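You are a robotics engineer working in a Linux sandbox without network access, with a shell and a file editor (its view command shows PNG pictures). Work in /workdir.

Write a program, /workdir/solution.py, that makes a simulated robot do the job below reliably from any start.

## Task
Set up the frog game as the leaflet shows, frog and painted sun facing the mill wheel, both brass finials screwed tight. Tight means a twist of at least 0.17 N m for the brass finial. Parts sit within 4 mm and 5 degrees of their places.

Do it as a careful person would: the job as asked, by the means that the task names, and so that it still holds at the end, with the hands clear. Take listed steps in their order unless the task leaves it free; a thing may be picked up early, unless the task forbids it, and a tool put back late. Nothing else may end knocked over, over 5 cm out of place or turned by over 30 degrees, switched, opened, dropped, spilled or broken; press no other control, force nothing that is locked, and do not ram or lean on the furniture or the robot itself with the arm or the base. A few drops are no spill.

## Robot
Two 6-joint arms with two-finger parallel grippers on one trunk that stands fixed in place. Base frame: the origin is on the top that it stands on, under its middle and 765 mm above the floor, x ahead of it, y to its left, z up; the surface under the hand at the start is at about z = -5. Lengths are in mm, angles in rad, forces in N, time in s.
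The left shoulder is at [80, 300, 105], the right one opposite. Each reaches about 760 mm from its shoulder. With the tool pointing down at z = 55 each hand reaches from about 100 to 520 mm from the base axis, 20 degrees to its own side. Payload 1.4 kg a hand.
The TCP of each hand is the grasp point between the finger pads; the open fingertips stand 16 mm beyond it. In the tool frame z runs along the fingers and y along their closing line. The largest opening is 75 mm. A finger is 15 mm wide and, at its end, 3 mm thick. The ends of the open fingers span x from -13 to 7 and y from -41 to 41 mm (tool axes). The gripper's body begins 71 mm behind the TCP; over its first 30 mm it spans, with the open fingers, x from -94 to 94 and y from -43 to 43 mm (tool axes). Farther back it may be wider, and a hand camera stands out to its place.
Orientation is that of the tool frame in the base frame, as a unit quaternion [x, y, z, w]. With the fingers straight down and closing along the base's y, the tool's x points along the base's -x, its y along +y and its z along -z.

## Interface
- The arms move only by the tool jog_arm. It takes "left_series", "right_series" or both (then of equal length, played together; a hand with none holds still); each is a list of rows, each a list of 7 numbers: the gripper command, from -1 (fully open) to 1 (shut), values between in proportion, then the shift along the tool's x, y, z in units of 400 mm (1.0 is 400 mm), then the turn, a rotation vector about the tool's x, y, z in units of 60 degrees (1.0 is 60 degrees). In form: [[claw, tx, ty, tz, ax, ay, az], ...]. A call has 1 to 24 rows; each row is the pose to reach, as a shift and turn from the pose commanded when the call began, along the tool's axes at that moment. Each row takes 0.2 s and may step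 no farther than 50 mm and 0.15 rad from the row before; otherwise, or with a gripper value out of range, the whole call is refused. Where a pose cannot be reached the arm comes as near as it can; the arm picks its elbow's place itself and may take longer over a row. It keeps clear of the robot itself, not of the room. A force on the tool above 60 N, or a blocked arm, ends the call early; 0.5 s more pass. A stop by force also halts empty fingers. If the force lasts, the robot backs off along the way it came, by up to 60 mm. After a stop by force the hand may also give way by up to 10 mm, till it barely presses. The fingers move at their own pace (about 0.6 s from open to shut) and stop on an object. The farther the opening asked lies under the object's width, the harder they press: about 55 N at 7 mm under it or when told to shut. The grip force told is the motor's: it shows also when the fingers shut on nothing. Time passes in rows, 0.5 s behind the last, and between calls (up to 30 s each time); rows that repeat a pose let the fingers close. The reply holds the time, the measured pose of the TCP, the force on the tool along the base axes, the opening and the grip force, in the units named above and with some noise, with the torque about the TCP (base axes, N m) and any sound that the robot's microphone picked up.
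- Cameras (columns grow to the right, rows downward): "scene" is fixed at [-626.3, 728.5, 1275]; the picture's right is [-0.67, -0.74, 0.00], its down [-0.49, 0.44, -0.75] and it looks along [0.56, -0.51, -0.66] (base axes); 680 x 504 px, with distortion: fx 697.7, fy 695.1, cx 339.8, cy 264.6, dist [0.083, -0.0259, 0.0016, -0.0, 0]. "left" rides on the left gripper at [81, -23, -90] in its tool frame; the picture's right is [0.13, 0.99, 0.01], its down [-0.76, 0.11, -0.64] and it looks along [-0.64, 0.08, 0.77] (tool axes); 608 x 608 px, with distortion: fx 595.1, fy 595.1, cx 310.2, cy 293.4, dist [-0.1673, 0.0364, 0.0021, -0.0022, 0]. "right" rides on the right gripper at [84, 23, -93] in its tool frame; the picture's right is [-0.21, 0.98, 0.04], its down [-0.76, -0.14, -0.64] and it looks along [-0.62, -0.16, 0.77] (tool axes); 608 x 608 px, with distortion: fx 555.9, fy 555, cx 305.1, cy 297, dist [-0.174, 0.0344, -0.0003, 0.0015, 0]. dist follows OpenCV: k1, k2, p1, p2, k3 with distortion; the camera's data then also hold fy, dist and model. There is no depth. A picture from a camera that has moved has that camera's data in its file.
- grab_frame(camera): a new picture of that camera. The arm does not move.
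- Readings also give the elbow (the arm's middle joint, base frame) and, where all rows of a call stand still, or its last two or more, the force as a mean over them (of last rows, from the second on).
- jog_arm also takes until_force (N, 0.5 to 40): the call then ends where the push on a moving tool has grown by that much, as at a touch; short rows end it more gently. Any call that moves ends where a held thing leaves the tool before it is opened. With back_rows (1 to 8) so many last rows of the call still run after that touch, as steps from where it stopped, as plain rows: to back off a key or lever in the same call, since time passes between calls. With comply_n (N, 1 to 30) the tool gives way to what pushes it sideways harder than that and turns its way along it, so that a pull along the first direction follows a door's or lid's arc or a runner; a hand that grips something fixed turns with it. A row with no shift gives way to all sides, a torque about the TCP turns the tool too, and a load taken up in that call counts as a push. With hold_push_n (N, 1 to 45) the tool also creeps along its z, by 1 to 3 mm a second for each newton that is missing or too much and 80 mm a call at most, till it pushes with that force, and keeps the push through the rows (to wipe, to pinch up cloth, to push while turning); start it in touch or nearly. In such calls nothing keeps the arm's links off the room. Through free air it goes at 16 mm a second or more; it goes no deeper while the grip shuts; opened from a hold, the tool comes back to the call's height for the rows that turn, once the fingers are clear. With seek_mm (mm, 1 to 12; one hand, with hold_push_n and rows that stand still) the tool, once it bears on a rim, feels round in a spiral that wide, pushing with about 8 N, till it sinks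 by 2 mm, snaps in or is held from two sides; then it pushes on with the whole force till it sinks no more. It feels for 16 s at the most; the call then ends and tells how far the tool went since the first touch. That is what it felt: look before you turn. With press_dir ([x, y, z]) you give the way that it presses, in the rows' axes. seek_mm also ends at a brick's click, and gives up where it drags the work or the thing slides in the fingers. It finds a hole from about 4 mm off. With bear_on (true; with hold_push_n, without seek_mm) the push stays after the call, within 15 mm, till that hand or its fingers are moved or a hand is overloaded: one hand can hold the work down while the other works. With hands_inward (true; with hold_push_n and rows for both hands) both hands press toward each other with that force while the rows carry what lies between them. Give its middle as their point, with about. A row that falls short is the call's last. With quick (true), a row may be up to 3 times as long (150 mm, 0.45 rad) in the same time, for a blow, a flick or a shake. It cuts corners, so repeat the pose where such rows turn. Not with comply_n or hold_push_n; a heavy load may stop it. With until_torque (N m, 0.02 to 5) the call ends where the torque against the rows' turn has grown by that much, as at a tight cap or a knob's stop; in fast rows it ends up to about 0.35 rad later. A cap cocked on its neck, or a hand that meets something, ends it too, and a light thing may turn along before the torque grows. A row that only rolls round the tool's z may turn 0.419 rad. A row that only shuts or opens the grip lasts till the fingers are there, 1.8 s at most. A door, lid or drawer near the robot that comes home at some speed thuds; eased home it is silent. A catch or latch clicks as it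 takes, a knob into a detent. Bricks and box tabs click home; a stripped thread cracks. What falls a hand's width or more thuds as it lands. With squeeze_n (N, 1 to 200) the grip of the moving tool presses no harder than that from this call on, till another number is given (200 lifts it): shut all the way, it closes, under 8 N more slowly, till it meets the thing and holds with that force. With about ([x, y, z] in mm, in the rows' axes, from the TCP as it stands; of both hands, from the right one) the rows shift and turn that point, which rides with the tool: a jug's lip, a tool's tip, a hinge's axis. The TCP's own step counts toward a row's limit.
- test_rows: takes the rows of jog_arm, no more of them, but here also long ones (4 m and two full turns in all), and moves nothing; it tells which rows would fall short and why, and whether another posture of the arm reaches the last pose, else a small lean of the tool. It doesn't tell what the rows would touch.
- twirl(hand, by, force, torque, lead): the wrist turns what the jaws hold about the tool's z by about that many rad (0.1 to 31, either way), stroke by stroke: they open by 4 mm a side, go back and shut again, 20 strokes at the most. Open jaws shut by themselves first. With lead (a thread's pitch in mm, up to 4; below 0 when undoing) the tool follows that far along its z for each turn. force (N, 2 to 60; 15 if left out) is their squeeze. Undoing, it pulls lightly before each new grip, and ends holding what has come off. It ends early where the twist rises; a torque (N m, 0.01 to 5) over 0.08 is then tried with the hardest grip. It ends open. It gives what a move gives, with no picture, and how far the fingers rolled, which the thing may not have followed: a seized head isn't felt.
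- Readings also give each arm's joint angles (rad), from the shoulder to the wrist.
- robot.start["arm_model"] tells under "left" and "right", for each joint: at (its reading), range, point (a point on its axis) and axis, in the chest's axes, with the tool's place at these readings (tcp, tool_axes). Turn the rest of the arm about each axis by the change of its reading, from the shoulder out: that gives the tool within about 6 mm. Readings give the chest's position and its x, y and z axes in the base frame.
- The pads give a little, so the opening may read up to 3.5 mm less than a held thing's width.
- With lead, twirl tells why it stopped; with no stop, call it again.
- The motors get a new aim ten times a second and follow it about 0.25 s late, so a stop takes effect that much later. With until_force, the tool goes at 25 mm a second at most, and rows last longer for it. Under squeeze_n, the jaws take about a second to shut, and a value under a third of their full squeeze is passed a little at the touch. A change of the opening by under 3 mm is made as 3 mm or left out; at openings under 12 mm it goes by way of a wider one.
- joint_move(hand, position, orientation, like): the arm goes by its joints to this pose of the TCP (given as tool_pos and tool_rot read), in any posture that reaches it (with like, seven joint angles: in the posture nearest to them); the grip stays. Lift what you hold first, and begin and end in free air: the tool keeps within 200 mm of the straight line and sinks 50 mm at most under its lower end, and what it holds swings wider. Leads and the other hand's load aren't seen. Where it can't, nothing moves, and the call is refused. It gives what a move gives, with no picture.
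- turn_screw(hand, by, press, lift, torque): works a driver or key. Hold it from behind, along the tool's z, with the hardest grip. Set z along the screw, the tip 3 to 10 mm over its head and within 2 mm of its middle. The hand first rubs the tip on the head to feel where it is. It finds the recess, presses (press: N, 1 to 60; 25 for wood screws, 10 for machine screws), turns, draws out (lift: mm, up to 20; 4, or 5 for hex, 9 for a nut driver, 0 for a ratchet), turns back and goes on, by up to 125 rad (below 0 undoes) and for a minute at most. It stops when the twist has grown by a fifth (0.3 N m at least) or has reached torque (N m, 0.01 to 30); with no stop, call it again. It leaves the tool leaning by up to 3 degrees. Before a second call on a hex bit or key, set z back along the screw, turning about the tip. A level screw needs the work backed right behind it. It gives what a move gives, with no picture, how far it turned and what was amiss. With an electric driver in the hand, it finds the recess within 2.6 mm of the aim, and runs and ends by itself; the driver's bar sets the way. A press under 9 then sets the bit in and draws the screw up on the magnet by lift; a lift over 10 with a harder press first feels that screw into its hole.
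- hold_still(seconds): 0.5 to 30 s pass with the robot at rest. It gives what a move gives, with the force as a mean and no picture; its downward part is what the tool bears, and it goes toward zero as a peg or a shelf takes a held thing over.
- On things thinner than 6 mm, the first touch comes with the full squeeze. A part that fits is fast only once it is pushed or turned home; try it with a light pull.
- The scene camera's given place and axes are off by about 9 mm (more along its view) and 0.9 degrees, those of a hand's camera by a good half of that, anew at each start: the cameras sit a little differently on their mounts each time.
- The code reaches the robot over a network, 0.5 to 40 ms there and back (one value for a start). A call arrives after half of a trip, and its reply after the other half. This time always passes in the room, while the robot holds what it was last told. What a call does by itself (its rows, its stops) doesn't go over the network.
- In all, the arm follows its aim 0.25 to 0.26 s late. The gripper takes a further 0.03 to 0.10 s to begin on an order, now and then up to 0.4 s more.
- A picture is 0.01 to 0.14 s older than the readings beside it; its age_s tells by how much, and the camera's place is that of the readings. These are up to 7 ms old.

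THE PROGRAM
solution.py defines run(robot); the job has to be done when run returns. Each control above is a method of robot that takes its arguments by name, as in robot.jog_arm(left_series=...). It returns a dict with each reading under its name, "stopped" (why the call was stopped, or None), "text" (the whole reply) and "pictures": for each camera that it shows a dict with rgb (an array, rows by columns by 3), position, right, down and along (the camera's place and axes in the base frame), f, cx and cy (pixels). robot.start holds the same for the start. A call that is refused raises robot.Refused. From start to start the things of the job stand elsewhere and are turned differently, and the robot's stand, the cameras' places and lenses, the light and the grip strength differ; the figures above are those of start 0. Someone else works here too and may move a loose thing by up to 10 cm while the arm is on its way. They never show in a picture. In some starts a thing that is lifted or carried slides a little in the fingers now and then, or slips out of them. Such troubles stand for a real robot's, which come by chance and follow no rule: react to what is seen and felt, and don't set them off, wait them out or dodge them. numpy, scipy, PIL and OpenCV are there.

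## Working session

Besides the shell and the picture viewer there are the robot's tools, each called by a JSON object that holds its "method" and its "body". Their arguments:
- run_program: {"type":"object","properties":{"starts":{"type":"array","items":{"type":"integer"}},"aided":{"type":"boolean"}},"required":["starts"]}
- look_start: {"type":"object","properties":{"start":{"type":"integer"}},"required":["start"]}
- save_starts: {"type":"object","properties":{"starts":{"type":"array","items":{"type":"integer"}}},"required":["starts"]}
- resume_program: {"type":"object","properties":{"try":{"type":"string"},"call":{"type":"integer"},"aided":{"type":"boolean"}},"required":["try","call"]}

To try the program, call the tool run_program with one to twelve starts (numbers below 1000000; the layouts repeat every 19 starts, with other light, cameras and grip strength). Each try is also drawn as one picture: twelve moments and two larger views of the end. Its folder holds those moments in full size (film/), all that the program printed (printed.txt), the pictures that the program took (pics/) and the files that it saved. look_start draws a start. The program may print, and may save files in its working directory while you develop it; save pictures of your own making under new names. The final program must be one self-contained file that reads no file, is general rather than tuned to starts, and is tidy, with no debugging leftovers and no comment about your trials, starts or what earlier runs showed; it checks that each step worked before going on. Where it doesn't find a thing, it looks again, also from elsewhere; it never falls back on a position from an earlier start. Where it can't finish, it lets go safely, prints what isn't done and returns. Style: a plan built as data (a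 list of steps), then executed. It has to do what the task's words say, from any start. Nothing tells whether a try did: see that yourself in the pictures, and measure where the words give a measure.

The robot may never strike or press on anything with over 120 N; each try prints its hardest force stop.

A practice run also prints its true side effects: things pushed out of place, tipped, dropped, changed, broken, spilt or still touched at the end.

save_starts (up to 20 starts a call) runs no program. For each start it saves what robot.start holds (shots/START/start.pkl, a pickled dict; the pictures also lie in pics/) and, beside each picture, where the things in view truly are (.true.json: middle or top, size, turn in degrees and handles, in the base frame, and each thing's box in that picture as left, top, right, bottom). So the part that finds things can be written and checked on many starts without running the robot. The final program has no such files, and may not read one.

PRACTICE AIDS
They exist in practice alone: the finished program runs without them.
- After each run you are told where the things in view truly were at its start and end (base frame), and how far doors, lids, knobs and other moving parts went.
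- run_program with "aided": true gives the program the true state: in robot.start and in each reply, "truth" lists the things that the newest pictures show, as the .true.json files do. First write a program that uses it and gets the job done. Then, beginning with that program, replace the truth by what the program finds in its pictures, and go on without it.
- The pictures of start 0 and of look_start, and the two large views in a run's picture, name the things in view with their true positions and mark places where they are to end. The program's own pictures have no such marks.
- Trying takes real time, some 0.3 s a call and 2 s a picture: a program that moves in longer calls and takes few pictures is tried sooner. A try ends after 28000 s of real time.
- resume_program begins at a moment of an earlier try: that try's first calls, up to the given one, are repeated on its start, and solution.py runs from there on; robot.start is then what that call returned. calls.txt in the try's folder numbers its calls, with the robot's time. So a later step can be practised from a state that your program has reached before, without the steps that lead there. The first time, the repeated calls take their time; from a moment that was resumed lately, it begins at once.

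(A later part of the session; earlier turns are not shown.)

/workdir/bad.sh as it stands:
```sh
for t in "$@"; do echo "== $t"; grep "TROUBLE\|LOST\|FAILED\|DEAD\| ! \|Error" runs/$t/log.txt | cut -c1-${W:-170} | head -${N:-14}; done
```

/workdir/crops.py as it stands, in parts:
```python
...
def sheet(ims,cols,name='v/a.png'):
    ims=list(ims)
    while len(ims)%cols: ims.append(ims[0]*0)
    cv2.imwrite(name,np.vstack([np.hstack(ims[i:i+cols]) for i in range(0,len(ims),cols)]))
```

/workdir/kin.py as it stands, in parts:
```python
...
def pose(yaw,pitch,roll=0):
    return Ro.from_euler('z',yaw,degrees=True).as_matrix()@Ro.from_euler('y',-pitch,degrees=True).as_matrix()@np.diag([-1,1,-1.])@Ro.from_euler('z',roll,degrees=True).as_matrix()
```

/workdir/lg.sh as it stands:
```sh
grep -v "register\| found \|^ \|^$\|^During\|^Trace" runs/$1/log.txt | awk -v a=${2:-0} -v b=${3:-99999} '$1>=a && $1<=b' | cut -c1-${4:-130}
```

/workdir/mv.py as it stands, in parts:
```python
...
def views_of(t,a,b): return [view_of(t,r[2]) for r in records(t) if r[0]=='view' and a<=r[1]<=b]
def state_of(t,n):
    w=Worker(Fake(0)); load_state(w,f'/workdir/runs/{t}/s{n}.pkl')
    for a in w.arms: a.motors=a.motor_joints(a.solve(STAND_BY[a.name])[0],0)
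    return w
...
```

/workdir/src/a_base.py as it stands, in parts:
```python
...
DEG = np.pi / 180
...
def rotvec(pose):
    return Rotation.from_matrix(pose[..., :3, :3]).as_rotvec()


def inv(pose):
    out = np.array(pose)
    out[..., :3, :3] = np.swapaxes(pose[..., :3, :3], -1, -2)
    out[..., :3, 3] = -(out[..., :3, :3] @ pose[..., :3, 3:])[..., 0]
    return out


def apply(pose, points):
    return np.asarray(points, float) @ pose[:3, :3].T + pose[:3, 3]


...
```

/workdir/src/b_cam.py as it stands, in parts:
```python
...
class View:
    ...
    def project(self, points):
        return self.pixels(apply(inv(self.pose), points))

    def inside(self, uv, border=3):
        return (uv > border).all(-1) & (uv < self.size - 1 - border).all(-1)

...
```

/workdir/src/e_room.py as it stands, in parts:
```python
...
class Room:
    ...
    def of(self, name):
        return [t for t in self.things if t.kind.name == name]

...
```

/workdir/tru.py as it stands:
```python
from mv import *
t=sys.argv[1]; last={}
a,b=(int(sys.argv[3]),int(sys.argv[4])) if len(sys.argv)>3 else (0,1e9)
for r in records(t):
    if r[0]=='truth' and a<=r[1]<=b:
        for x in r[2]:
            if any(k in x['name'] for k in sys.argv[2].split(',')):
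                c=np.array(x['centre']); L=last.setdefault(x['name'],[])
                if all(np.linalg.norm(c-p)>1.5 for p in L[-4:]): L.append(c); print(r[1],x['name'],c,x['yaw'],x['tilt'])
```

{"method": "run_program", "body": {"starts": [38,30,33,25,28,23,32,35,27,26], "aided": true}}

```text
start 38: the program ran to its end; ended at 2653 s after 1307 calls; force stops 0; side effects: none; picture: runs/043_start38/film.png
truly, at the start (base frame, mm): frog game cabinet middle [431.0, -191.0, 26.0], turned -88.0 degrees; grooved post middle [228.0, -6.0, 73.0], turned 91.0 degrees; side fence middle [289.0, 118.0, 59.0], turned -86.0 degrees; mill fork middle [364.0, -384.0, 30.0], turned -88.0 degrees; arched bridge middle [202.0, -594.0, 9.0], turned -137.0 degrees; grooved post middle [367.0, 3.0, 73.0], turned 94.0 degrees; side fence middle [293.0, 58.0, 59.0], turned -86.0 degrees; mill fork middle [358.0, -420.0, 29.0], turned 8.0 degrees; arched bridge middle [337.0, -570.0, 12.0], turned 53.0 degrees; sun panel middle [295.0, 172.0, 70.0], turned -171.0 degrees; mill wheel middle [505.0, -529.0, 20.0], turned -81.0 degrees; brass frog middle [258.0, -418.0, 38.0], turned 92.0 degrees; brass finial middle [513.0, -435.0, 20.0], turned 106.0 degrees; brass finial middle [231.0, -364.0, 20.0], turned 125.0 degrees; unsealed sauce bottle middle [527.0, 358.0, 102.0], turned 55.0 degrees; frog board middle [357.0, -474.0, 11.0], turned -88.0 degrees
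truly, at the end (base frame, mm): frog game cabinet middle [431.0, -191.0, 26.0], turned -88.0 degrees; grooved post middle [546.0, -311.0, 97.0], turned 2.0 degrees; side fence middle [446.0, -65.0, 98.0], turned -87.0 degrees; mill fork middle [347.0, -222.0, 68.0], turned 92.0 degrees; arched bridge middle [350.0, -274.0, 69.0], turned 92.0 degrees; grooved post middle [535.0, -61.0, 97.0], turned 92.0 degrees; side fence middle [457.0, -315.0, 98.0], turned -88.0 degrees; mill fork middle [345.0, -168.0, 68.0], turned 92.0 degrees; arched bridge middle [343.0, -114.0, 69.0], turned 92.0 degrees; sun panel middle [541.0, -187.0, 119.0], turned -87.0 degrees; mill wheel middle [347.0, -194.0, 81.0], turned -88.0 degrees; brass frog middle [428.0, -191.0, 76.0], turned -88.0 degrees; brass finial middle [535.0, -61.0, 173.0], turned 134.0 degrees; brass finial middle [546.0, -311.0, 173.0], turned -80.0 degrees; frog board middle [357.0, -474.0, 11.0], turned -88.0 degrees; unsealed sauce bottle middle [527.0, 358.0, 102.0], turned 55.0 degrees
truly, parts that move: capper bell slides from 0 (shut) to 20 (open) mm: -0 at the start, -0 to -0 on the way, -0 at the end; capper lever turns from -80 (shut) to 20 (open) degrees: -80 at the start, -80 to -80 on the way, -80 at the end

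start 30: the program ran to its end; ended at 3577 s after 1798 calls; force stops 0; side effects: none; picture: runs/043_start30/film.png
truly, at the start (base frame, mm): frog game cabinet middle [424.0, -223.0, 21.0], turned -90.0 degrees; grooved post middle [263.0, -29.0, 69.0], turned 9.0 degrees; side fence middle [324.0, 95.0, 55.0], turned -86.0 degrees; mill fork middle [360.0, -429.0, 25.0], turned -88.0 degrees; arched bridge middle [161.0, -589.0, 15.0], turned 88.0 degrees; grooved post middle [403.0, -20.0, 69.0], turned 90.0 degrees; side fence middle [328.0, 35.0, 55.0], turned -86.0 degrees; mill fork middle [362.0, -511.0, 24.0], turned -7.0 degrees; arched bridge middle [307.0, -439.0, 7.0], turned -91.0 degrees; sun panel middle [331.0, 147.0, 65.0], turned 178.0 degrees; mill wheel middle [485.0, -604.0, 15.0], turned -96.0 degrees; brass frog middle [356.0, -573.0, 33.0], turned -106.0 degrees; brass finial middle [502.0, -424.0, 15.0], turned -60.0 degrees; brass finial middle [225.0, -403.0, 15.0], turned -132.0 degrees; unsealed sauce bottle middle [554.0, 317.0, 97.0], turned -55.0 degrees; crown capper middle [378.0, 482.0, 175.0], turned 0.0 degrees
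truly, at the end (base frame, mm): frog game cabinet middle [425.0, -223.0, 21.0], turned -90.0 degrees; grooved post middle [534.0, -348.0, 93.0], turned 0.0 degrees; side fence middle [623.0, -21.0, 114.0], turned 45.0 degrees; mill fork middle [340.0, -249.0, 63.0], turned -90.0 degrees; arched bridge middle [340.0, -143.0, 65.0], turned -90.0 degrees; grooved post middle [535.0, -98.0, 93.0], turned 90.0 degrees; side fence middle [669.0, 17.0, 112.0], turned 46.0 degrees; mill fork middle [340.0, -195.0, 63.0], turned 90.0 degrees; arched bridge middle [340.0, -302.0, 65.0], turned 90.0 degrees; sun panel middle [535.0, -224.0, 115.0], turned -90.0 degrees; mill wheel middle [340.0, -223.0, 76.0], turned -90.0 degrees; brass frog middle [422.0, -223.0, 72.0], turned -90.0 degrees; brass finial middle [502.0, -424.0, 15.0], turned -60.0 degrees; brass finial middle [225.0, -403.0, 15.0], turned -132.0 degrees; capper bell middle [378.0, 467.0, 256.0], slid to -0.0 (shut 0.0, open 20.0); crown capper middle [378.0, 482.0, 175.0], turned 0.0 degrees
truly, parts that move: capper bell slides from 0 (shut) to 20 (open) mm: -0 at the start, -0 to -0 on the way, -0 at the end
FAILED 9 a fence is not to be found

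start 33: the program ran to its end; ended at 490 s after 230 calls; force stops 0; side effects: none; picture: runs/043_start33/film.png
truly, at the start (base frame, mm): frog game cabinet middle [357.0, -353.0, 30.0], turned -102.0 degrees; side fence middle [341.0, -32.0, 63.0], turned -102.0 degrees; mill fork middle [243.0, -522.0, 34.0], turned -102.0 degrees; arched bridge middle [17.0, -673.0, 13.0], turned -33.0 degrees; grooved post middle [384.0, -164.0, 77.0], turned 164.0 degrees; side fence middle [328.0, -90.0, 63.0], turned -102.0 degrees; mill fork middle [254.0, -563.0, 33.0], turned 67.0 degrees; arched bridge middle [148.0, -713.0, 16.0], turned 145.0 degrees; sun panel middle [354.0, 27.0, 76.0], turned -12.0 degrees; mill wheel middle [280.0, -620.0, 23.0], turned -154.0 degrees; brass frog middle [-27.0, -451.0, 19.0], turned 127.0 degrees; brass finial middle [381.0, -557.0, 24.0], turned -134.0 degrees; brass finial middle [275.0, -690.0, 24.0], turned -53.0 degrees; crown capper middle [456.0, 348.0, 184.0], turned -12.0 degrees; capper bell middle [452.0, 333.0, 264.0], slid to -0.0 (shut 0.0, open 20.0); unsealed sauce bottle middle [555.0, 118.0, 106.0], turned 29.0 degrees
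truly, at the end (base frame, mm): frog game cabinet middle [357.0, -353.0, 30.0], turned -102.0 degrees; grooved post middle [247.0, -134.0, 77.0], turned 163.0 degrees; side fence middle [341.0, -32.0, 63.0], turned -102.0 degrees; mill fork middle [243.0, -522.0, 34.0], turned -102.0 degrees; arched bridge middle [17.0, -673.0, 13.0], turned -33.0 degrees; grooved post middle [384.0, -164.0, 77.0], turned 164.0 degrees; side fence middle [328.0, -90.0, 63.0], turned -102.0 degrees; mill fork middle [254.0, -563.0, 33.0], turned 67.0 degrees; arched bridge middle [148.0, -713.0, 16.0], turned 145.0 degrees; sun panel middle [354.0, 27.0, 76.0], turned -12.0 degrees; mill wheel middle [280.0, -620.0, 23.0], turned -154.0 degrees; brass frog middle [-27.0, -451.0, 19.0], turned 127.0 degrees; brass finial middle [381.0, -557.0, 24.0], turned -134.0 degrees; brass finial middle [275.0, -690.0, 24.0], turned -53.0 degrees; capper bell middle [452.0, 333.0, 264.0], slid to -0.0 (shut 0.0, open 20.0); crown capper middle [456.0, 348.0, 184.0], turned -12.0 degrees
truly, parts that move: capper bell slides from 0 (shut) to 20 (open) mm: -0 at the start, -0 to -0 on the way, -0 at the end; capper lever turns from -80 (shut) to 20 (open) degrees: -80 at the start, -80 to -80 on the way, -80 at the end
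FAILED 0 no grip brings the frog to its place

start 25: the program ran to its end; ended at 3182 s after 1567 calls; force stops 0; side effects: none; picture: runs/043_start25/film.png
truly, at the start (base frame, mm): frog game cabinet middle [431.0, -278.0, 28.0], turned -89.0 degrees; grooved post middle [243.0, -93.0, 75.0], turned 95.0 degrees; side fence middle [302.0, 32.0, 61.0], turned -85.0 degrees; mill fork middle [336.0, -469.0, 31.0], turned 113.0 degrees; arched bridge middle [171.0, -663.0, 10.0], turned -162.0 degrees; grooved post middle [382.0, -82.0, 75.0], turned 0.0 degrees; side fence middle [307.0, -27.0, 61.0], turned -85.0 degrees; mill fork middle [362.0, -530.0, 32.0], turned -89.0 degrees; arched bridge middle [403.0, -589.0, 14.0], turned -89.0 degrees; sun panel middle [298.0, 92.0, 74.0], turned -175.0 degrees; mill wheel middle [386.0, -674.0, 21.0], turned 176.0 degrees; brass frog middle [261.0, -403.0, 28.0], turned 164.0 degrees; brass finial middle [476.0, -649.0, 22.0], turned 42.0 degrees; brass finial middle [453.0, -509.0, 22.0], turned 78.0 degrees; unsealed sauce bottle middle [511.0, 216.0, 104.0], turned 42.0 degrees; crown capper middle [362.0, 426.0, 182.0], turned 1.0 degrees
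truly, at the end (base frame, mm): frog game cabinet middle [433.0, -278.0, 28.0], turned -89.0 degrees; grooved post middle [546.0, -400.0, 99.0], turned 91.0 degrees; side fence middle [302.0, 32.0, 61.0], turned -85.0 degrees; mill fork middle [348.0, -307.0, 70.0], turned 91.0 degrees; arched bridge middle [346.0, -200.0, 71.0], turned 91.0 degrees; grooved post middle [540.0, -151.0, 99.0], turned 1.0 degrees; side fence middle [307.0, -27.0, 61.0], turned -85.0 degrees; mill fork middle [347.0, -253.0, 70.0], turned -88.0 degrees; arched bridge middle [350.0, -360.0, 71.0], turned 91.0 degrees; sun panel middle [290.0, 162.0, 15.0], turned -176.0 degrees; mill wheel middle [347.0, -280.0, 83.0], turned -89.0 degrees; brass frog middle [429.0, -278.0, 78.0], turned -89.0 degrees; brass finial middle [476.0, -649.0, 22.0], turned 42.0 degrees; brass finial middle [453.0, -509.0, 22.0], turned 78.0 degrees; fence board middle [305.0, 2.0, 16.0], turned -85.0 degrees; frog board middle [352.0, -560.0, 13.0], turned -89.0 degrees
truly, parts that move: capper bell slides from 0 (shut) to 20 (open) mm: -0 at the start, -0 to -0 on the way, -0 at the end
FAILED 8 a panel is not to be found

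start 28: the program ran to its end; ended at 2564 s after 1284 calls; force stops 0; side effects: none; picture: runs/043_start28/film.png
truly, at the start (base frame, mm): frog game cabinet middle [440.0, -316.0, 22.0], turned -93.0 degrees; grooved post middle [297.0, -83.0, 69.0], turned 86.0 degrees; side fence middle [374.0, 32.0, 55.0], turned -94.0 degrees; mill fork middle [357.0, -503.0, 26.0], turned -93.0 degrees; arched bridge middle [207.0, -724.0, 15.0], turned 170.0 degrees; grooved post middle [437.0, -92.0, 69.0], turned 86.0 degrees; side fence middle [370.0, -28.0, 55.0], turned -93.0 degrees; mill fork middle [326.0, -566.0, 25.0], turned -103.0 degrees; arched bridge middle [327.0, -615.0, 8.0], turned 135.0 degrees; sun panel middle [378.0, 92.0, 68.0], turned 176.0 degrees; mill wheel middle [539.0, -645.0, 6.0], turned -93.0 degrees; brass frog middle [243.0, -409.0, 20.0], turned 123.0 degrees; brass finial middle [503.0, -500.0, 16.0], turned 80.0 degrees; brass finial middle [456.0, -587.0, 16.0], turned -157.0 degrees; crown capper middle [416.0, 391.0, 176.0], turned -3.0 degrees; capper bell middle [416.0, 376.0, 256.0], slid to -0.0 (shut 0.0, open 20.0)
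truly, at the end (base frame, mm): frog game cabinet middle [437.0, -286.0, 22.0], turned -93.0 degrees; grooved post middle [541.0, -416.0, 93.0], turned 87.0 degrees; side fence middle [464.0, -162.0, 94.0], turned -93.0 degrees; mill fork middle [351.0, -309.0, 64.0], turned -93.0 degrees; arched bridge middle [356.0, -202.0, 65.0], turned -93.0 degrees; grooved post middle [553.0, -166.0, 93.0], turned 87.0 degrees; side fence middle [452.0, -412.0, 94.0], turned -93.0 degrees; mill fork middle [354.0, -255.0, 64.0], turned -93.0 degrees; arched bridge middle [348.0, -361.0, 65.0], turned 87.0 degrees; sun panel middle [547.0, -292.0, 115.0], turned -93.0 degrees; mill wheel middle [352.0, -282.0, 76.0], turned 87.0 degrees; brass frog middle [434.0, -286.0, 72.0], turned -93.0 degrees; brass finial middle [541.0, -416.0, 169.0], turned 55.0 degrees; brass finial middle [553.0, -166.0, 169.0], turned -136.0 degrees; capper bell middle [416.0, 376.0, 256.0], slid to -0.0 (shut 0.0, open 20.0); crown capper middle [416.0, 391.0, 176.0], turned -3.0 degrees
truly, parts that move: capper bell slides from 0 (shut) to 20 (open) mm: -0 at the start, -0 to -0 on the way, -0 at the end

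start 23: the program ran to its end; ended at 359 s after 176 calls; force stops 0; side effects: none; picture: runs/043_start23/film.png
truly, at the start (base frame, mm): frog game cabinet middle [377.0, -324.0, 31.0], turned -98.0 degrees; grooved post middle [222.0, -103.0, 79.0], turned -90.0 degrees; side fence middle [290.0, 18.0, 65.0], turned -90.0 degrees; mill fork middle [257.0, -498.0, 34.0], turned 171.0 degrees; arched bridge middle [52.0, -636.0, 25.0], turned -123.0 degrees; grooved post middle [362.0, -102.0, 79.0], turned 90.0 degrees; side fence middle [291.0, -42.0, 65.0], turned -90.0 degrees; mill fork middle [267.0, -561.0, 35.0], turned -108.0 degrees; arched bridge middle [272.0, -598.0, 17.0], turned 21.0 degrees; sun panel middle [290.0, 78.0, 78.0], turned -180.0 degrees; mill wheel middle [392.0, -625.0, 25.0], turned -133.0 degrees; brass frog middle [175.0, -441.0, 34.0], turned 10.0 degrees; brass finial middle [461.0, -548.0, 13.0], turned 83.0 degrees; brass finial middle [374.0, -709.0, 25.0], turned 55.0 degrees; crown capper middle [422.0, 381.0, 185.0], turned -8.0 degrees; frog board middle [253.0, -589.0, 17.0], turned -98.0 degrees
truly, at the end (base frame, mm): frog game cabinet middle [377.0, -324.0, 31.0], turned -98.0 degrees; grooved post middle [222.0, -103.0, 79.0], turned -90.0 degrees; side fence middle [290.0, 18.0, 65.0], turned -90.0 degrees; mill fork middle [257.0, -498.0, 34.0], turned 171.0 degrees; arched bridge middle [52.0, -636.0, 25.0], turned -123.0 degrees; grooved post middle [362.0, -102.0, 79.0], turned 90.0 degrees; side fence middle [291.0, -42.0, 65.0], turned -90.0 degrees; mill fork middle [267.0, -561.0, 35.0], turned -108.0 degrees; arched bridge middle [272.0, -598.0, 17.0], turned 21.0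 degrees; sun panel middle [290.0, 78.0, 78.0], turned -180.0 degrees; mill wheel middle [392.0, -625.0, 25.0], turned -133.0 degrees; brass frog middle [175.0, -441.0, 34.0], turned 10.0 degrees; brass finial middle [461.0, -548.0, 13.0], turned 83.0 degrees; brass finial middle [374.0, -709.0, 25.0], turned 55.0 degrees; fence board middle [291.0, -12.0, 20.0], turned -90.0 degrees; frog board middle [253.0, -589.0, 17.0], turned -98.0 degrees
le("the views of the cabinet don't agree")
<run_path>.Trouble: the views of the cabinet don't agree

start 32: the program ran to its end; ended at 845 s after 419 calls; force stops 0; side effects: none; picture: runs/043_start32/film.png
truly, at the start (base frame, mm): frog game cabinet middle [437.0, -263.0, 23.0], turned -87.0 degrees; grooved post middle [264.0, -73.0, 70.0], turned -75.0 degrees; side fence middle [310.0, 58.0, 56.0], turned -79.0 degrees; mill fork middle [370.0, -463.0, 27.0], turned -88.0 degrees; arched bridge middle [173.0, -671.0, 16.0], turned 112.0 degrees; grooved post middle [401.0, -47.0, 70.0], turned 6.0 degrees; side fence middle [321.0, -1.0, 56.0], turned -79.0 degrees; mill fork middle [372.0, -523.0, 27.0], turned -88.0 degrees; arched bridge middle [420.0, -647.0, 9.0], turned 46.0 degrees; sun panel middle [299.0, 117.0, 69.0], turned -169.0 degrees; mill wheel middle [505.0, -637.0, 17.0], turned -16.0 degrees; brass frog middle [234.0, -441.0, 34.0], turned -80.0 degrees; brass finial middle [445.0, -491.0, 17.0], turned 147.0 degrees; brass finial middle [382.0, -580.0, 17.0], turned 41.0 degrees; crown capper middle [351.0, 432.0, 177.0], turned 2.0 degrees; capper bell middle [352.0, 417.0, 257.0], slid to -0.0 (shut 0.0, open 20.0)
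truly, at the end (base frame, mm): frog game cabinet middle [437.0, -263.0, 23.0], turned -87.0 degrees; grooved post middle [264.0, -73.0, 70.0], turned -75.0 degrees; side fence middle [310.0, 58.0, 56.0], turned -79.0 degrees; mill fork middle [401.0, -416.0, 0.0], turned -97.0 degrees; arched bridge middle [173.0, -671.0, 16.0], turned 112.0 degrees; grooved post middle [401.0, -47.0, 70.0], turned 6.0 degrees; side fence middle [321.0, -1.0, 56.0], turned -79.0 degrees; mill fork middle [372.0, -523.0, 27.0], turned -88.0 degrees; arched bridge middle [419.0, -647.0, 9.0], turned 46.0 degrees; sun panel middle [299.0, 117.0, 69.0], turned -169.0 degrees; mill wheel middle [504.0, -640.0, 17.0], turned -16.0 degrees; brass frog middle [434.0, -263.0, 73.0], turned -88.0 degrees; brass finial middle [445.0, -491.0, 17.0], turned 147.0 degrees; brass finial middle [382.0, -580.0, 17.0], turned 41.0 degrees; capper bell middle [352.0, 417.0, 257.0], slid to -0.0 (shut 0.0, open 20.0); crown capper middle [351.0, 432.0, 177.0], turned 2.0 degrees
truly, parts that move: capper bell slides from 0 (shut) to 20 (open) mm: -0 at the start, -0 to -0 on the way, -0 at the end
FAILED 1 the fork can't be gripped where it is

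start 35: the program ran to its end; ended at 2684 s after 1394 calls; force stops 0; side effects: none; picture: runs/043_start35/film.png
truly, at the start (base frame, mm): frog game cabinet middle [445.0, -173.0, 21.0], turned -86.0 degrees; grooved post middle [316.0, 16.0, 69.0], turned 5.0 degrees; side fence middle [366.0, 145.0, 55.0], turned -81.0 degrees; mill fork middle [393.0, -386.0, 25.0], turned -87.0 degrees; arched bridge middle [218.0, -554.0, 4.0], turned -174.0 degrees; grooved post middle [454.0, 37.0, 69.0], turned -78.0 degrees; side fence middle [375.0, 86.0, 55.0], turned -81.0 degrees; mill fork middle [396.0, -446.0, 25.0], turned 93.0 degrees; arched bridge middle [325.0, -401.0, 15.0], turned -67.0 degrees; sun panel middle [358.0, 205.0, 68.0], turned -171.0 degrees; mill wheel middle [537.0, -530.0, 15.0], turned 113.0 degrees; brass frog middle [225.0, -385.0, 33.0], turned -158.0 degrees; brass finial middle [565.0, -454.0, 11.0], turned -6.0 degrees; brass finial middle [455.0, -430.0, 15.0], turned -24.0 degrees; unsealed sauce bottle middle [514.0, 344.0, 97.0], turned 21.0 degrees; fence board middle [371.0, 116.0, 10.0], turned -81.0 degrees
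truly, at the end (base frame, mm): frog game cabinet middle [445.0, -173.0, 21.0], turned -86.0 degrees; grooved post middle [563.0, -290.0, 93.0], turned 3.0 degrees; side fence middle [458.0, -47.0, 94.0], turned -86.0 degrees; mill fork middle [362.0, -205.0, 63.0], turned -86.0 degrees; arched bridge middle [355.0, -99.0, 65.0], turned 94.0 degrees; grooved post middle [547.0, -41.0, 93.0], turned -88.0 degrees; side fence middle [473.0, -296.0, 94.0], turned -86.0 degrees; mill fork middle [358.0, -151.0, 63.0], turned 94.0 degrees; arched bridge middle [365.0, -258.0, 65.0], turned 94.0 degrees; sun panel middle [555.0, -166.0, 115.0], turned -86.0 degrees; mill wheel middle [361.0, -177.0, 76.0], turned 94.0 degrees; brass frog middle [442.0, -173.0, 72.0], turned -86.0 degrees; brass finial middle [547.0, -41.0, 168.0], turned 26.0 degrees; brass finial middle [563.0, -290.0, 168.0], turned -43.0 degrees; frog board middle [387.0, -477.0, 7.0], turned -87.0 degrees; unsealed sauce bottle middle [514.0, 344.0, 97.0], turned 21.0 degrees
truly, parts that move: capper bell slides from 0 (shut) to 20 (open) mm: -0 at the start, -0 to -0 on the way, -0 at the end

start 27: the program ran to its end; ended at 2707 s after 1377 calls; force stops 0; side effects: none; picture: runs/043_start27/film.png
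truly, at the start (base frame, mm): frog game cabinet middle [448.0, -241.0, 27.0], turned -89.0 degrees; grooved post middle [298.0, -33.0, 74.0], turned 4.0 degrees; side fence middle [347.0, 97.0, 60.0], turned -81.0 degrees; mill fork middle [375.0, -432.0, 31.0], turned -89.0 degrees; arched bridge middle [187.0, -638.0, 9.0], turned -35.0 degrees; grooved post middle [436.0, -10.0, 74.0], turned 6.0 degrees; side fence middle [357.0, 38.0, 60.0], turned -81.0 degrees; mill fork middle [376.0, -492.0, 31.0], turned -89.0 degrees; arched bridge middle [442.0, -514.0, 13.0], turned 41.0 degrees; sun panel middle [338.0, 156.0, 73.0], turned 9.0 degrees; mill wheel middle [470.0, -596.0, 21.0], turned -125.0 degrees; brass frog middle [295.0, -519.0, 38.0], turned 56.0 degrees; brass finial middle [245.0, -416.0, 21.0], turned -5.0 degrees; brass finial middle [531.0, -536.0, 21.0], turned -42.0 degrees; unsealed sauce bottle middle [532.0, 306.0, 103.0], turned 54.0 degrees; crown capper middle [384.0, 463.0, 181.0], turned 1.0 degrees
truly, at the end (base frame, mm): frog game cabinet middle [448.0, -241.0, 27.0], turned -89.0 degrees; grooved post middle [559.0, -364.0, 98.0], turned 1.0 degrees; side fence middle [467.0, -116.0, 99.0], turned -89.0 degrees; mill fork middle [363.0, -269.0, 69.0], turned -89.0 degrees; arched bridge middle [364.0, -322.0, 70.0], turned 91.0 degrees; grooved post middle [556.0, -114.0, 98.0], turned 1.0 degrees; side fence middle [470.0, -365.0, 99.0], turned -89.0 degrees; mill fork middle [363.0, -215.0, 69.0], turned -89.0 degrees; arched bridge middle [362.0, -162.0, 70.0], turned 91.0 degrees; sun panel middle [558.0, -239.0, 120.0], turned -89.0 degrees; mill wheel middle [363.0, -242.0, 82.0], turned -89.0 degrees; brass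 frog middle [445.0, -241.0, 77.0], turned -89.0 degrees; brass finial middle [559.0, -364.0, 174.0], turned 81.0 degrees; brass finial middle [531.0, -536.0, 21.0], turned -42.0 degrees; frog board middle [367.0, -522.0, 12.0], turned -89.0 degrees
truly, parts that move: capper bell slides from 0 (shut) to 20 (open) mm: -0 at the start, -0 to -0 on the way, -0 at the end
FAILED 11 the fingers are off the finial

start 26: the program ran to its end; ended at 2206 s after 1128 calls; force stops 0; side effects: none; picture: runs/043_start26/film.png
truly, at the start (base frame, mm): frog game cabinet middle [451.0, -186.0, 27.0], turned -86.0 degrees; grooved post middle [274.0, 9.0, 75.0], turned 96.0 degrees; side fence middle [330.0, 136.0, 61.0], turned -84.0 degrees; mill fork middle [391.0, -381.0, 31.0], turned -94.0 degrees; arched bridge middle [253.0, -611.0, 13.0], turned -159.0 degrees; grooved post middle [414.0, 25.0, 75.0], turned 3.0 degrees; side fence middle [337.0, 77.0, 61.0], turned -84.0 degrees; mill fork middle [396.0, -441.0, 31.0], turned -95.0 degrees; arched bridge middle [405.0, -496.0, 13.0], turned -85.0 degrees; sun panel middle [324.0, 196.0, 74.0], turned -174.0 degrees; mill wheel middle [505.0, -570.0, 21.0], turned 165.0 degrees; brass frog middle [343.0, -593.0, 39.0], turned -127.0 degrees; brass finial middle [541.0, -477.0, 21.0], turned 175.0 degrees; brass finial middle [532.0, -417.0, 21.0], turned -178.0 degrees; unsealed sauce bottle middle [581.0, 368.0, 104.0], turned -12.0 degrees; fence board middle [334.0, 106.0, 16.0], turned -84.0 degrees
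truly, at the end (base frame, mm): frog game cabinet middle [450.0, -187.0, 27.0], turned -86.0 degrees; grooved post middle [274.0, 9.0, 75.0], turned 96.0 degrees; side fence middle [330.0, 136.0, 61.0], turned -84.0 degrees; mill fork middle [367.0, -220.0, 69.0], turned -86.0 degrees; arched bridge middle [247.0, -607.0, 13.0], turned -160.0 degrees; grooved post middle [414.0, 25.0, 75.0], turned 3.0 degrees; side fence middle [337.0, 77.0, 61.0], turned -84.0 degrees; mill fork middle [363.0, -166.0, 69.0], turned -86.0 degrees; arched bridge middle [146.0, -569.0, 4.0], turned -90.0 degrees; sun panel middle [324.0, 196.0, 74.0], turned -174.0 degrees; mill wheel middle [365.0, -193.0, 82.0], turned -86.0 degrees; brass frog middle [447.0, -187.0, 78.0], turned -85.0 degrees; brass finial middle [537.0, -477.0, 21.0], turned 174.0 degrees; brass finial middle [529.0, -417.0, 21.0], turned -179.0 degrees; capper bell middle [343.0, 497.0, 262.0], slid to -0.0 (shut 0.0, open 20.0); crown capper middle [342.0, 512.0, 181.0], turned 4.0 degrees
truly, parts that move: capper bell slides from 0 (shut) to 20 (open) mm: -0 at the start, -0 to -0 on the way, -0 at the end
FAILED 4 the bridge finds no way into its seat
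```

```bash
cd /workdir; tail -60 mon.txt | awk 'NR%6==0' | cut -c1-150; N=12 W=150 sh bad.sh 043_start38 043_start28 043_start35 043_start30 043_start25 043_start32 043_start27 043_start26
```

```text
13:28:36 984 0.00 14 15 3 2 757 
13:40:36 368 0.05 13 14 4 3 106 
13:52:37 330 0.00 13 14 4 3 106 
14:04:37 316 0.04 13 
14:16:37 2612 2.34 13 16 4 3 311 15 4 3 264 15 4 3 317 16 4 3 347 16 4 3 313 15 4 3 305 15 4 3 261 16 4 3 310 16 4 3 301 
14:28:37 2131 0.18 13 16 4 3 311 16 4 3 293 16 4 3 334 17 4 3 347 17 4 3 313 17 4 3 229 17 4 3 316 
14:40:37 2191 0.36 13 16 4 3 344 16 4 3 302 16 4 3 331 17 4 3 347 17 4 3 313 17 4 3 261 17 4 3 316 
14:52:37 1950 0.13 13 16 4 3 326 16 4 3 337 17 4 3 347 17 4 3 313 17 4 3 244 17 4 3 317 
15:04:37 1671 0.52 13 16 4 3 332 17 4 3 347 17 4 3 313 17 4 3 244 17 4 3 317 
15:16:38 295 0.00 13 
== 043_start38
917 ! stopped in row 6 (right hand): the held thing left the tool; the commanded pose is now the []
917 LOST the finial has slipped out of the fingers
== 043_start28
162 TROUBLE the fingers missed the frog
348 TROUBLE the fingers missed the wheel
438 TROUBLE the fingers missed the bridge
== 043_start35
460 LOST the bridge is not where it was
793 ! stopped in row 5 (right hand): the held thing left the tool; the commanded pose is now the []
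== 043_start30
583 ! stopped in row 17 (right hand): the held thing left the tool; the commanded pose is now th []
583 LOST the panel has slipped out of the fingers
617 ! stopped in row 8 (right hand): the held thing left the tool; the commanded pose is now the []
617 LOST the panel has slipped out of the fingers
659 ! None ['heard: thud']
695 ! stopped in row 14 (right hand): the held thing left the tool; the commanded pose is now th []
709 LOST the fence is not where it was
825 TROUBLE a fence is not to be found
945 TROUBLE a fence is not to be found
1070 TROUBLE a fence is not to be found
1193 TROUBLE a fence is not to be found
1311 TROUBLE a fence is not to be found
== 043_start25
665 TROUBLE the right arm finds no place to look from
679 LOST the panel is not where it was
782 TROUBLE a panel is not to be found
896 TROUBLE a panel is not to be found
1007 TROUBLE a panel is not to be found
1123 TROUBLE a panel is not to be found
1227 TROUBLE a panel is not to be found
1342 TROUBLE a panel is not to be found
1450 TROUBLE a panel is not to be found
1565 TROUBLE a panel is not to be found
1565 FAILED 8 a panel is not to be found
== 043_start32
218 ! stopped in row 4 (right hand): the held thing left the tool; the commanded pose is now the []
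218 LOST the fork has slipped out of the fingers
343 TROUBLE a fork is not to be found
370 TROUBLE the fork can't be gripped where it is
377 TROUBLE the fork can't be gripped where it is
384 TROUBLE the fork can't be gripped where it is
391 TROUBLE the fork can't be gripped where it is
398 TROUBLE the fork can't be gripped where it is
405 TROUBLE the fork can't be gripped where it is
411 TROUBLE the fork can't be gripped where it is
418 TROUBLE the fork can't be gripped where it is
418 FAILED 1 the fork can't be gripped where it is
== 043_start27
876 LOST the fence is not where it was
1225 TROUBLE the fingers are off the finial
1242 TROUBLE the fingers are off the finial
1262 TROUBLE the fingers are off the finial
1280 TROUBLE the fingers are off the finial
1299 TROUBLE the fingers are off the finial
1319 TROUBLE the fingers are off the finial
1338 TROUBLE the fingers are off the finial
1357 TROUBLE the fingers are off the finial
1376 TROUBLE the fingers are off the finial
1376 FAILED 11 the fingers are off the finial
== 043_start26
296 TROUBLE the frog has moved
304 LOST the frog is not where it was
582 ! None ['right hand out of reach, approached as far as the arm can: row 4 (row 4: the arm would meet the other arm; short by 2.0 mm and 0.052 rad)
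583 ! None ['right hand out of reach, approached as far as the arm can: row 1 (row 1: the arm would meet the other arm; short by 6.0 mm and 0.105 rad)
584 ! None ['right hand out of reach, approached as far as the arm can: row 1 (row 1: the arm would meet the other arm; short by 4.0 mm and 0.087 rad)
585 ! None ['right hand out of reach, approached as far as the arm can: row 1 (row 1: the arm would meet the other arm; short by 8.0 mm and 0.122 rad)
588 ! None ['right hand out of reach, approached as far as the arm can: row 1 (row 1: the arm would meet the other arm; short by 10.0 mm and 0.105 rad
589 ! None ['right hand out of reach, approached as far as the arm can: row 1 (row 1: the arm would meet the other arm; short by 13.0 mm and 0.105 rad
590 ! None ['right hand out of reach, approached as far as the arm can: row 1 (row 1: the arm would meet the other arm; short by 15.0 mm and 0.105 rad
593 ! None ['right hand out of reach, approached as far as the arm can: row 1 (row 1: the arm would meet the other arm; short by 15.0 mm and 0.105 rad
594 ! None ['right hand out of reach, approached as far as the arm can: row 1 (row 1: the arm would meet the other arm; short by 16.0 mm and 0.105 rad
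595 ! None ['right hand out of reach, approached as far as the arm can: row 1 (row 1: the arm would meet the other arm; short by 15.0 mm and 0.105 rad
```

```bash
cd /workdir; sh lg.sh 043_start30 560 670 130 | grep -v "locate\|hover"; python3 tru.py 043_start30 "sun panel,fence board" 560 720; echo; sh lg.sh 043_start38 900 945 130; python3 tru.py 043_start38 "finial" 890 960; echo;  sh lg.sh 043_start32 200 372 130; python3 tru.py 043_start32 "fork" 190 400
```

```text
561   lowered 1 [0.3 1.0 -0.1] [0.2 -0.2 0.2]
566  sits l 0.78 [0.5 0.1 -0.6] [0.2 0.4 1.0]
566 ## step 8 panel
575  examine panel 0.83 1525.25 (0.88 0.01) 1.75
575  move 4 3.31 0
579  take panel 6 0.94 305.29 [0.2 -0.9 -0.0]
581   shut 5.40 [2.3 1.0 -1.1]
582   lift 0 [-1.3 1.0 -14.6]
583 ! stopped in row 17 (right hand): the held thing left the tool; the commanded pose is now th []
583 LOST the panel has slipped out of the fingers
601 survey 6 582 [38.0 0.0 0.0 0.0]
609  examine panel 0.82 1610.29 (0.33 0.00) 1.22
609  move 5 3.70 0
613  take panel 6 0.89 194.27 [-1.1 0.3 0.8]
615   shut 5.40 [2.1 -0.5 0.6]
616   lift 0 [-2.1 1.7 -15.0]
617 ! stopped in row 8 (right hand): the held thing left the tool; the commanded pose is now the []
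617 LOST the panel has slipped out of the fingers
637 survey 6 582 [38.0 0.0 0.0 0.0]
644  examine panel 0.80 1674.55 (0.61 0.00) 1.10
644  move 4 5.05 1.20
649  take panel 6 0.91 343.79 [0.3 -0.7 -0.6]
651   shut 7.60 [1.7 0.7 -1.1]
652   lift 0 [-1.2 -8.0 -14.5]
654   lift 0.50 [-1.9 -7.6 -11.4]
656   lift 1.50 [0.6 -5.6 -6.8]
657   weight 1.85 5.40
657 ## held
659 ! None ['heard: thud']
670 CABINET (0.87 0.00)
565 sun panel [331. 147.  65.] 178.0 2
565 fence board [327.  65.  10.] -86.0 0
588 sun panel [331. 149.  65.] 176.0 2
588 fence board [323.  68.  10.] -88.0 0
622 sun panel [330. 151.  65.] 176.0 2
622 fence board [320.  70.  10.] -89.0 0
663 sun panel [ 512. -218.  226.] -88.0 25
663 fence board [618.   3. 118.] 41.0 26
670 sun panel [ 317. -207.  194.] -53.0 33
674 sun panel [ 510. -218.  227.] -88.0 25
683 sun panel [ 509. -223.  217.] -90.0 24
699 sun panel [ 534. -224.  115.] -90.0 0

908  examine finial 0.60 422.27 (1.32 0.14) 1.64
908  move 10 0.85 0
912  take finial 25 0.63 166.98 [-0.7 0.4 -0.2]
914   shut 24.80 [-0.5 0.4 -1.2]
915   lift 0 [-1.1 0.2 -1.2]
916   weight 0.55 24.80
916 ## held
917 ! stopped in row 6 (right hand): the held thing left the tool; the commanded pose is now the []
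917 LOST the finial has slipped out of the fingers
938 survey 8 909 [45.0 0.0 0.0 0.0]
897 brass finial [ 513. -435.   20.] 106.0 0
897 brass finial [ 231. -364.   20.] 125.0 0
922 brass finial [ 235. -317.    8.] 6.0 92
958 brass finial [ 544. -310.  192.] -80.0 0

200  sits rl 0.63 [0.2 0.4 1.2] [0.4 -0.9 0.1]
200 ## step 1 fork
209  examine fork 0.65 370.71 (3.02 0.01) 1.30
209  move 0 0.48 0
213  take fork 12 0.72 120.21 [0.0 -0.0 0.0]
215   shut 11.50 [0.1 -0.2 -0.5]
216   lift 0 [-0.7 0.2 -3.2]
217   weight 1.05 11.50
217 ## held
218 ! stopped in row 4 (right hand): the held thing left the tool; the commanded pose is now the []
218 LOST the fork has slipped out of the fingers
243 survey 9 1345 [47.0 0.0 0.0 0.0]
292 survey 20 691 [154.0 26.0 12.0 1.0]
343 survey 20 761 [90.0 156.0 96.0 26.0]
343 TROUBLE a fork is not to be found
364 survey 8 1333 [47.0 0.0 0.0 0.0]
370  examine fork 0.65 457.55 (0.62 0.04) 1.57
370 TROUBLE the fork can't be gripped where it is
199 mill fork [ 370. -463.   27.] -88.0 0
199 mill fork [ 372. -523.   27.] -88.0 0
223 mill fork [ 401. -416.    0.] -97.0 90
```

```bash
cd /workdir; python3 - <<'E'
from mv import *
t='043_start30'
V=views_of(t,567,575)+views_of(t,602,609)+views_of(t,638,644)
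w=state_of(t,566); P=w.room.of('panel')[0]; R=w.room.of('rack')[0]
print(inv(R.pose)@P.pose, rotvec(inv(R.pose)@P.pose)/DEG)
ims=[]
for v in views_of(t,567,650):
    for x in (-70,70):
        p=apply(R.pose,[x,90,12]); uv=v.project(p[None])[0]; side=apply(inv(R.pose),v.pose[:3,3])-[x,90,12]
        if v.inside(uv,50) and (side[1]>-60): 
            r=int(35*v.focal[0]/np.linalg.norm(side)); c=cv2.getRectSubPix(v.rgb[...,::-1].copy(),(2*r,2*r),tuple(map(float,uv))); c=cv2.resize(c,(300,300),interpolation=cv2.INTER_CUBIC); cv2.putText(c,'%d x%d'%(v.n,x),(5,20),0,0.6,(255,0,0),2); ims.append(c)
print(len(ims)); sheet(ims[:15],5)
E
```

```text
[[ 0.99  0.1   0.03  8.36]
 [-0.1   0.99 -0.01 81.04]
 [-0.03  0.01  1.    6.15]
 [ 0.    0.    0.    1.  ]] [ 0.6   1.64 -5.72]
20
```

View /workdir/v/a.png

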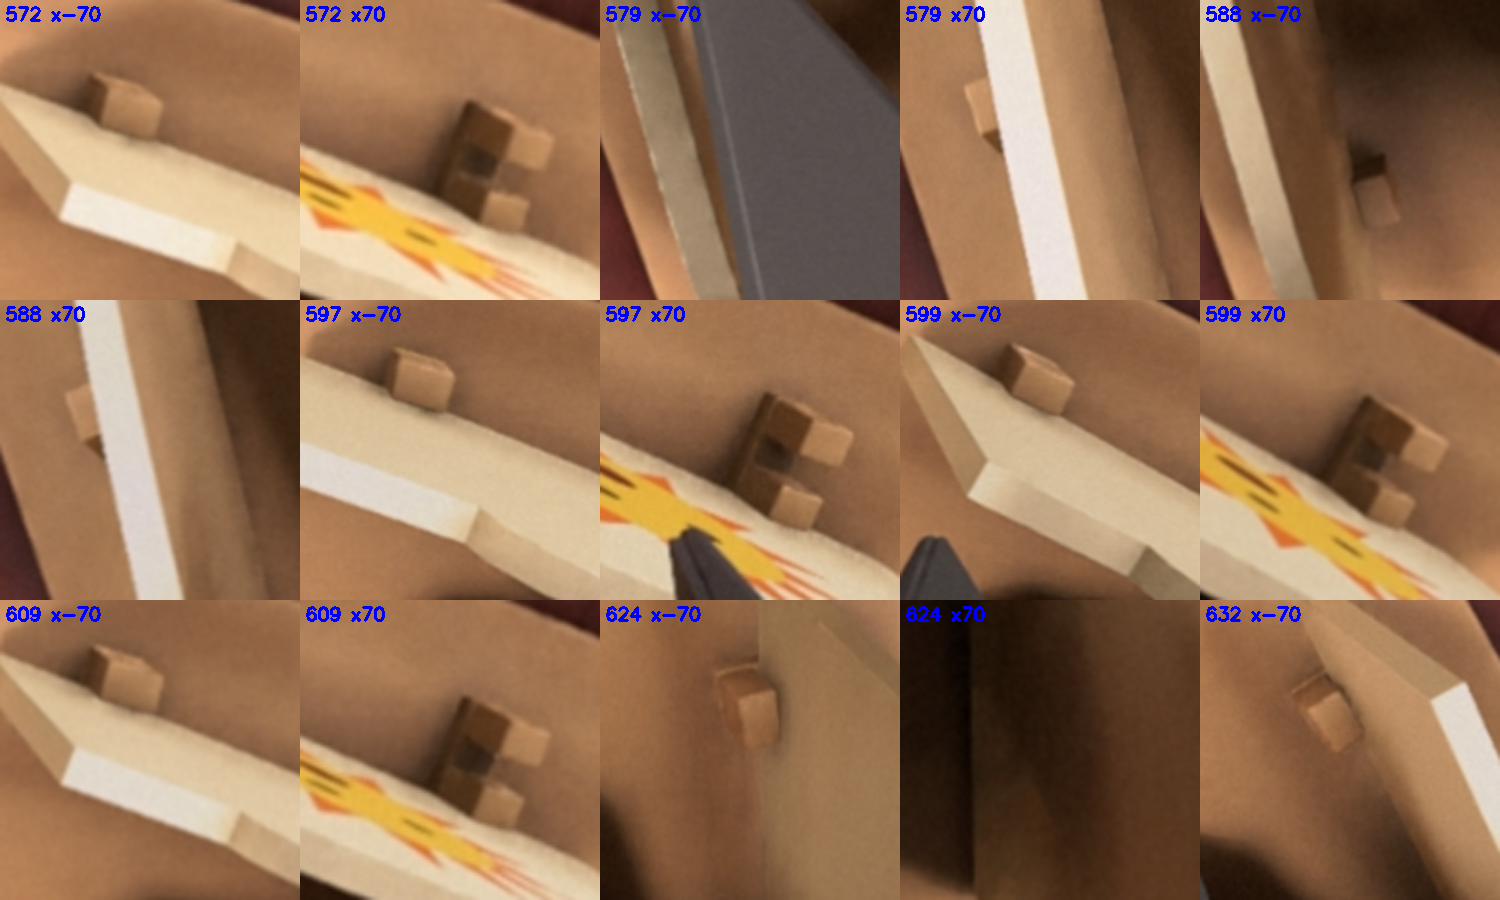

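```bash
cd /workdir; grep -h -A6 "take panel" runs/043*/log.txt | grep "weight\|lift" | tr '\n' ';'; echo; awk '$1>=640 && $1<=680' runs/043_start25/log.txt | cut -c1-130; echo; sh lg.sh 043_start27 1140 1262 130 | grep -v "locate\|hover"; python3 tru.py 043_start27 finial 1100 1300; echo; grep -v "^ \|^Tr" runs/043_start23/log.txt | grep -v register; grep register runs/043_start23/log.txt | awk '{printf "%s%s:%s/%s ", $1,substr($3,1,1),$5,$6}' | cut -c1-900
```

```text
653   lift 0 [-1.2 0.1 -3.0];654   weight 1.11 4.90;815   lift 0 [-1.8 -1.5 -4.0];816   weight 1.12 5.30;696   lift 0 [-0.9 -0.7 -2.4];697   weight 0.59 5.20;582   lift 0 [-1.3 1.0 -14.6];616   lift 0 [-2.1 1.7 -15.0];652   lift 0 [-1.2 -8.0 -14.5];654   lift 0.50 [-1.9 -7.6 -11.4];656   lift 1.50 [0.6 -5.6 -6.8];657   weight 1.85 5.40;755   lift 0 [-1.6 -1.2 -3.7];756   weight 0.57 5.40;710   lift 0 [-5.2 -0.1 -12.8];712   lift 0.50 [-0.9 0.4 1.1];713   weight 0.58 5.00;
646  examine panel 0.80 1551.04 (0.81 0.00) 0.95
646  move 5 3.22 0
650  take panel 6 0.84 241.91 [0.0 -0.2 0.0]
652   shut 5.60 [-0.6 -1.1 -1.0]
653   lift 0 [-1.2 0.1 -3.0]
654   weight 1.11 4.90
654 ## held
659     register left False 121 124 [3.4 -0.1 0.3]
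662     register left False 336 357 [2.1 -0.3 -0.3]
663     register right False 21 22 [0.3 0.2 0.1]
663    locate 3 [0.1, 0.1, 1.5] 0.32 827 [-2.3 -2.1 1.2] [-0.3 0.2 0.5] 2.61
663    locate 8 [0.1, 0.1, 1.5] 0.30 903 [0.5 -2.4 -10.4] [-2.1 0.6 2.4] 4.26
665 TROUBLE the right arm finds no place to look from
669   set down [-1.9 3.0 32.9]
679  examine panel 0.29 1773.88 (8.65 0.05) 1.46
679 LOST the panel is not where it was

1140   tighten 5 0.09 [0.0 0.1 0.1]
1144   stroke 29 25.20 0.36 [-1.1 3.0 -2.1] [-1.8 1.5 0.0] [0.4 0.2 0.0]
1148   stroke 29 25.20 0.48 [-1.1 2.3 -1.6] [-0.6 0.5 0.0] [0.1 0.1 0.0]
1152   stroke 29 25.50 0.37 [-1.4 2.5 -0.7] [-0.2 0.1 0.0] [0.0 0.0 0.0]
1156   stroke 29 25.50 0.33 [-1.5 0.9 -1.5] [-0.0 0.0 -0.0] [-0.8 -0.4 -0.0]
1161   tighten 3 0.29 [0.0 0.1 0.0]
1162   tighten 5 0.20 [-0.0 0.0 0.1]
1166   stroke 29 25.50 0.40 [-1.2 2.3 -3.6] [0.3 -0.2 0.0] [0.0 0.0 0.0]
1170   stroke 29 25.50 0.70 [-1.0 2.3 -1.4] [-0.0 0.0 -0.0] [0.2 0.1 0.0]
1174   stroke 29 25.50 0.40 [-1.3 2.3 -1.2] [-0.4 0.3 -0.0] [-0.0 -0.0 -0.0]
1178   stroke 29 25.50 0.14 [-1.1 1.2 -1.3] [-0.2 0.2 -0.0] [-0.4 -0.2 -0.0]
1183   tighten 3 0.16 [0.0 0.1 0.1]
1184   tighten 5 0.03 [0.1 0.0 0.1]
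1188   stroke 29 25.50 0.58 [-0.7 2.6 -0.7] [-0.3 0.3 -0.0] [0.5 0.3 0.0]
1192   stroke 29 25.50 0.55 [-1.2 1.7 -1.5] [0.0 -0.0 0.0] [-0.2 -0.1 -0.0]
1196   stroke 29 25.50 0.49 [-0.8 2.0 0.1] [-0.4 0.3 -0.0] [0.2 0.1 0.0]
1200   stroke 29 25.50 0.42 [-1.2 1.8 -1.3] [0.6 -0.5 0.0] [-0.2 -0.1 -0.0]
1205   tighten 3 0.03 [0.1 0.1 0.0]
1206   tighten 5 0.01 [0.0 0.0 0.1]
1210   stroke 29 25.50 0.46 [-0.5 2.3 -1.3] [0.5 -0.4 0.0] [0.6 0.3 0.0]
1214   stroke 29 25.50 0.42 [-1.0 1.4 0.3] [0.2 -0.2 0.0] [-0.2 -0.1 -0.0]
1218   stroke 29 25.50 0.62 [-0.7 1.6 -2.6] [0.1 -0.1 -0.0] [0.1 0.1 0.0]
1225 TROUBLE the fingers are off the finial
1227 CABINET (0.08 0.00)
1235  examine finial 0.59 476.11 (9.15 0.41) 1.39
1242 TROUBLE the fingers are off the finial
1245 CABINET (1.37 0.00)
1254  examine finial 0.58 481.75 (0.67 0.16) 1.23
1262 TROUBLE the fingers are off the finial
1108 brass finial [ 560. -364.  180.] 81.0 0
1108 brass finial [ 531. -536.   21.] -42.0 0
1227 brass finial [ 559. -364.  174.] 79.0 0

27 fingers left 0.73 [4.4 0.6 -4.1] [-0.1 0.3 0.7]
59 fingers right 0.47 [0.2 3.2 2.0] [-1.1 0.9 -0.6]
60 calibrated 24 3.45 16.94
84 fingers left 0.74 [4.5 0.6 -4.1] [-0.1 0.3 0.7]
117 fingers right 0.47 [0.8 3.8 1.8] [-0.1 0.0 -0.4]
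118 calibrated 24 3.16 14.20
142 fingers left 0.75 [4.4 0.6 -3.9] [-0.0 0.1 0.7]
175 fingers right 0.46 [2.8 5.0 -1.0] [-0.1 0.0 -0.6]
176 calibrated 24 1.70 9.82
176 Traceback (most recent call last):
<run_path>.Trouble: the views of the cabinet don't agree

6r:636/657 9l:707/775 12l:704/753 14l:748/794 16l:681/787 18l:727/804 21l:591/618 23l:671/742 25l:746/803 27l:739/800 31r:101/569 34r:389/448 36r:443/475 38r:463/526 40r:500/536 43r:429/505 45r:520/565 47r:521/581 49r:538/571 51r:470/499 53r:414/474 55r:381/421 57r:509/524 59r:463/515 60r:631/644 60l:705/775 60l:712/760 60l:757/804 60l:682/787 60l:728/804 60l:596/621 60l:678/735 60l:746/803 60l:740/798 60r:495/513 60r:394/448 60r:438/460 60r:468/517 60r:501/530 60r:441/516 60r:518/561 60r:509/548 60r:545/581 60r:481/507 60r:399/448 60r:374/398 60r:518/536 60r:467/506 62r:659/672 65l:682/734 68l:701/759 70l:750/793 73l:583/629 75l:733/802 78l:658/768 80l:718/804 82l:735/753 84l:728/775 88r:623/630 91r:429/478 94r:489/511 96r:484/521 98r:426/452 100r:446/505 102r:50/505 104r:486/505 106r:446/480 108r:521/544 110r:483/534 112r:441/487 114r:379/428 117r:375/402 118r:656/670 118l:683/734 118l
```

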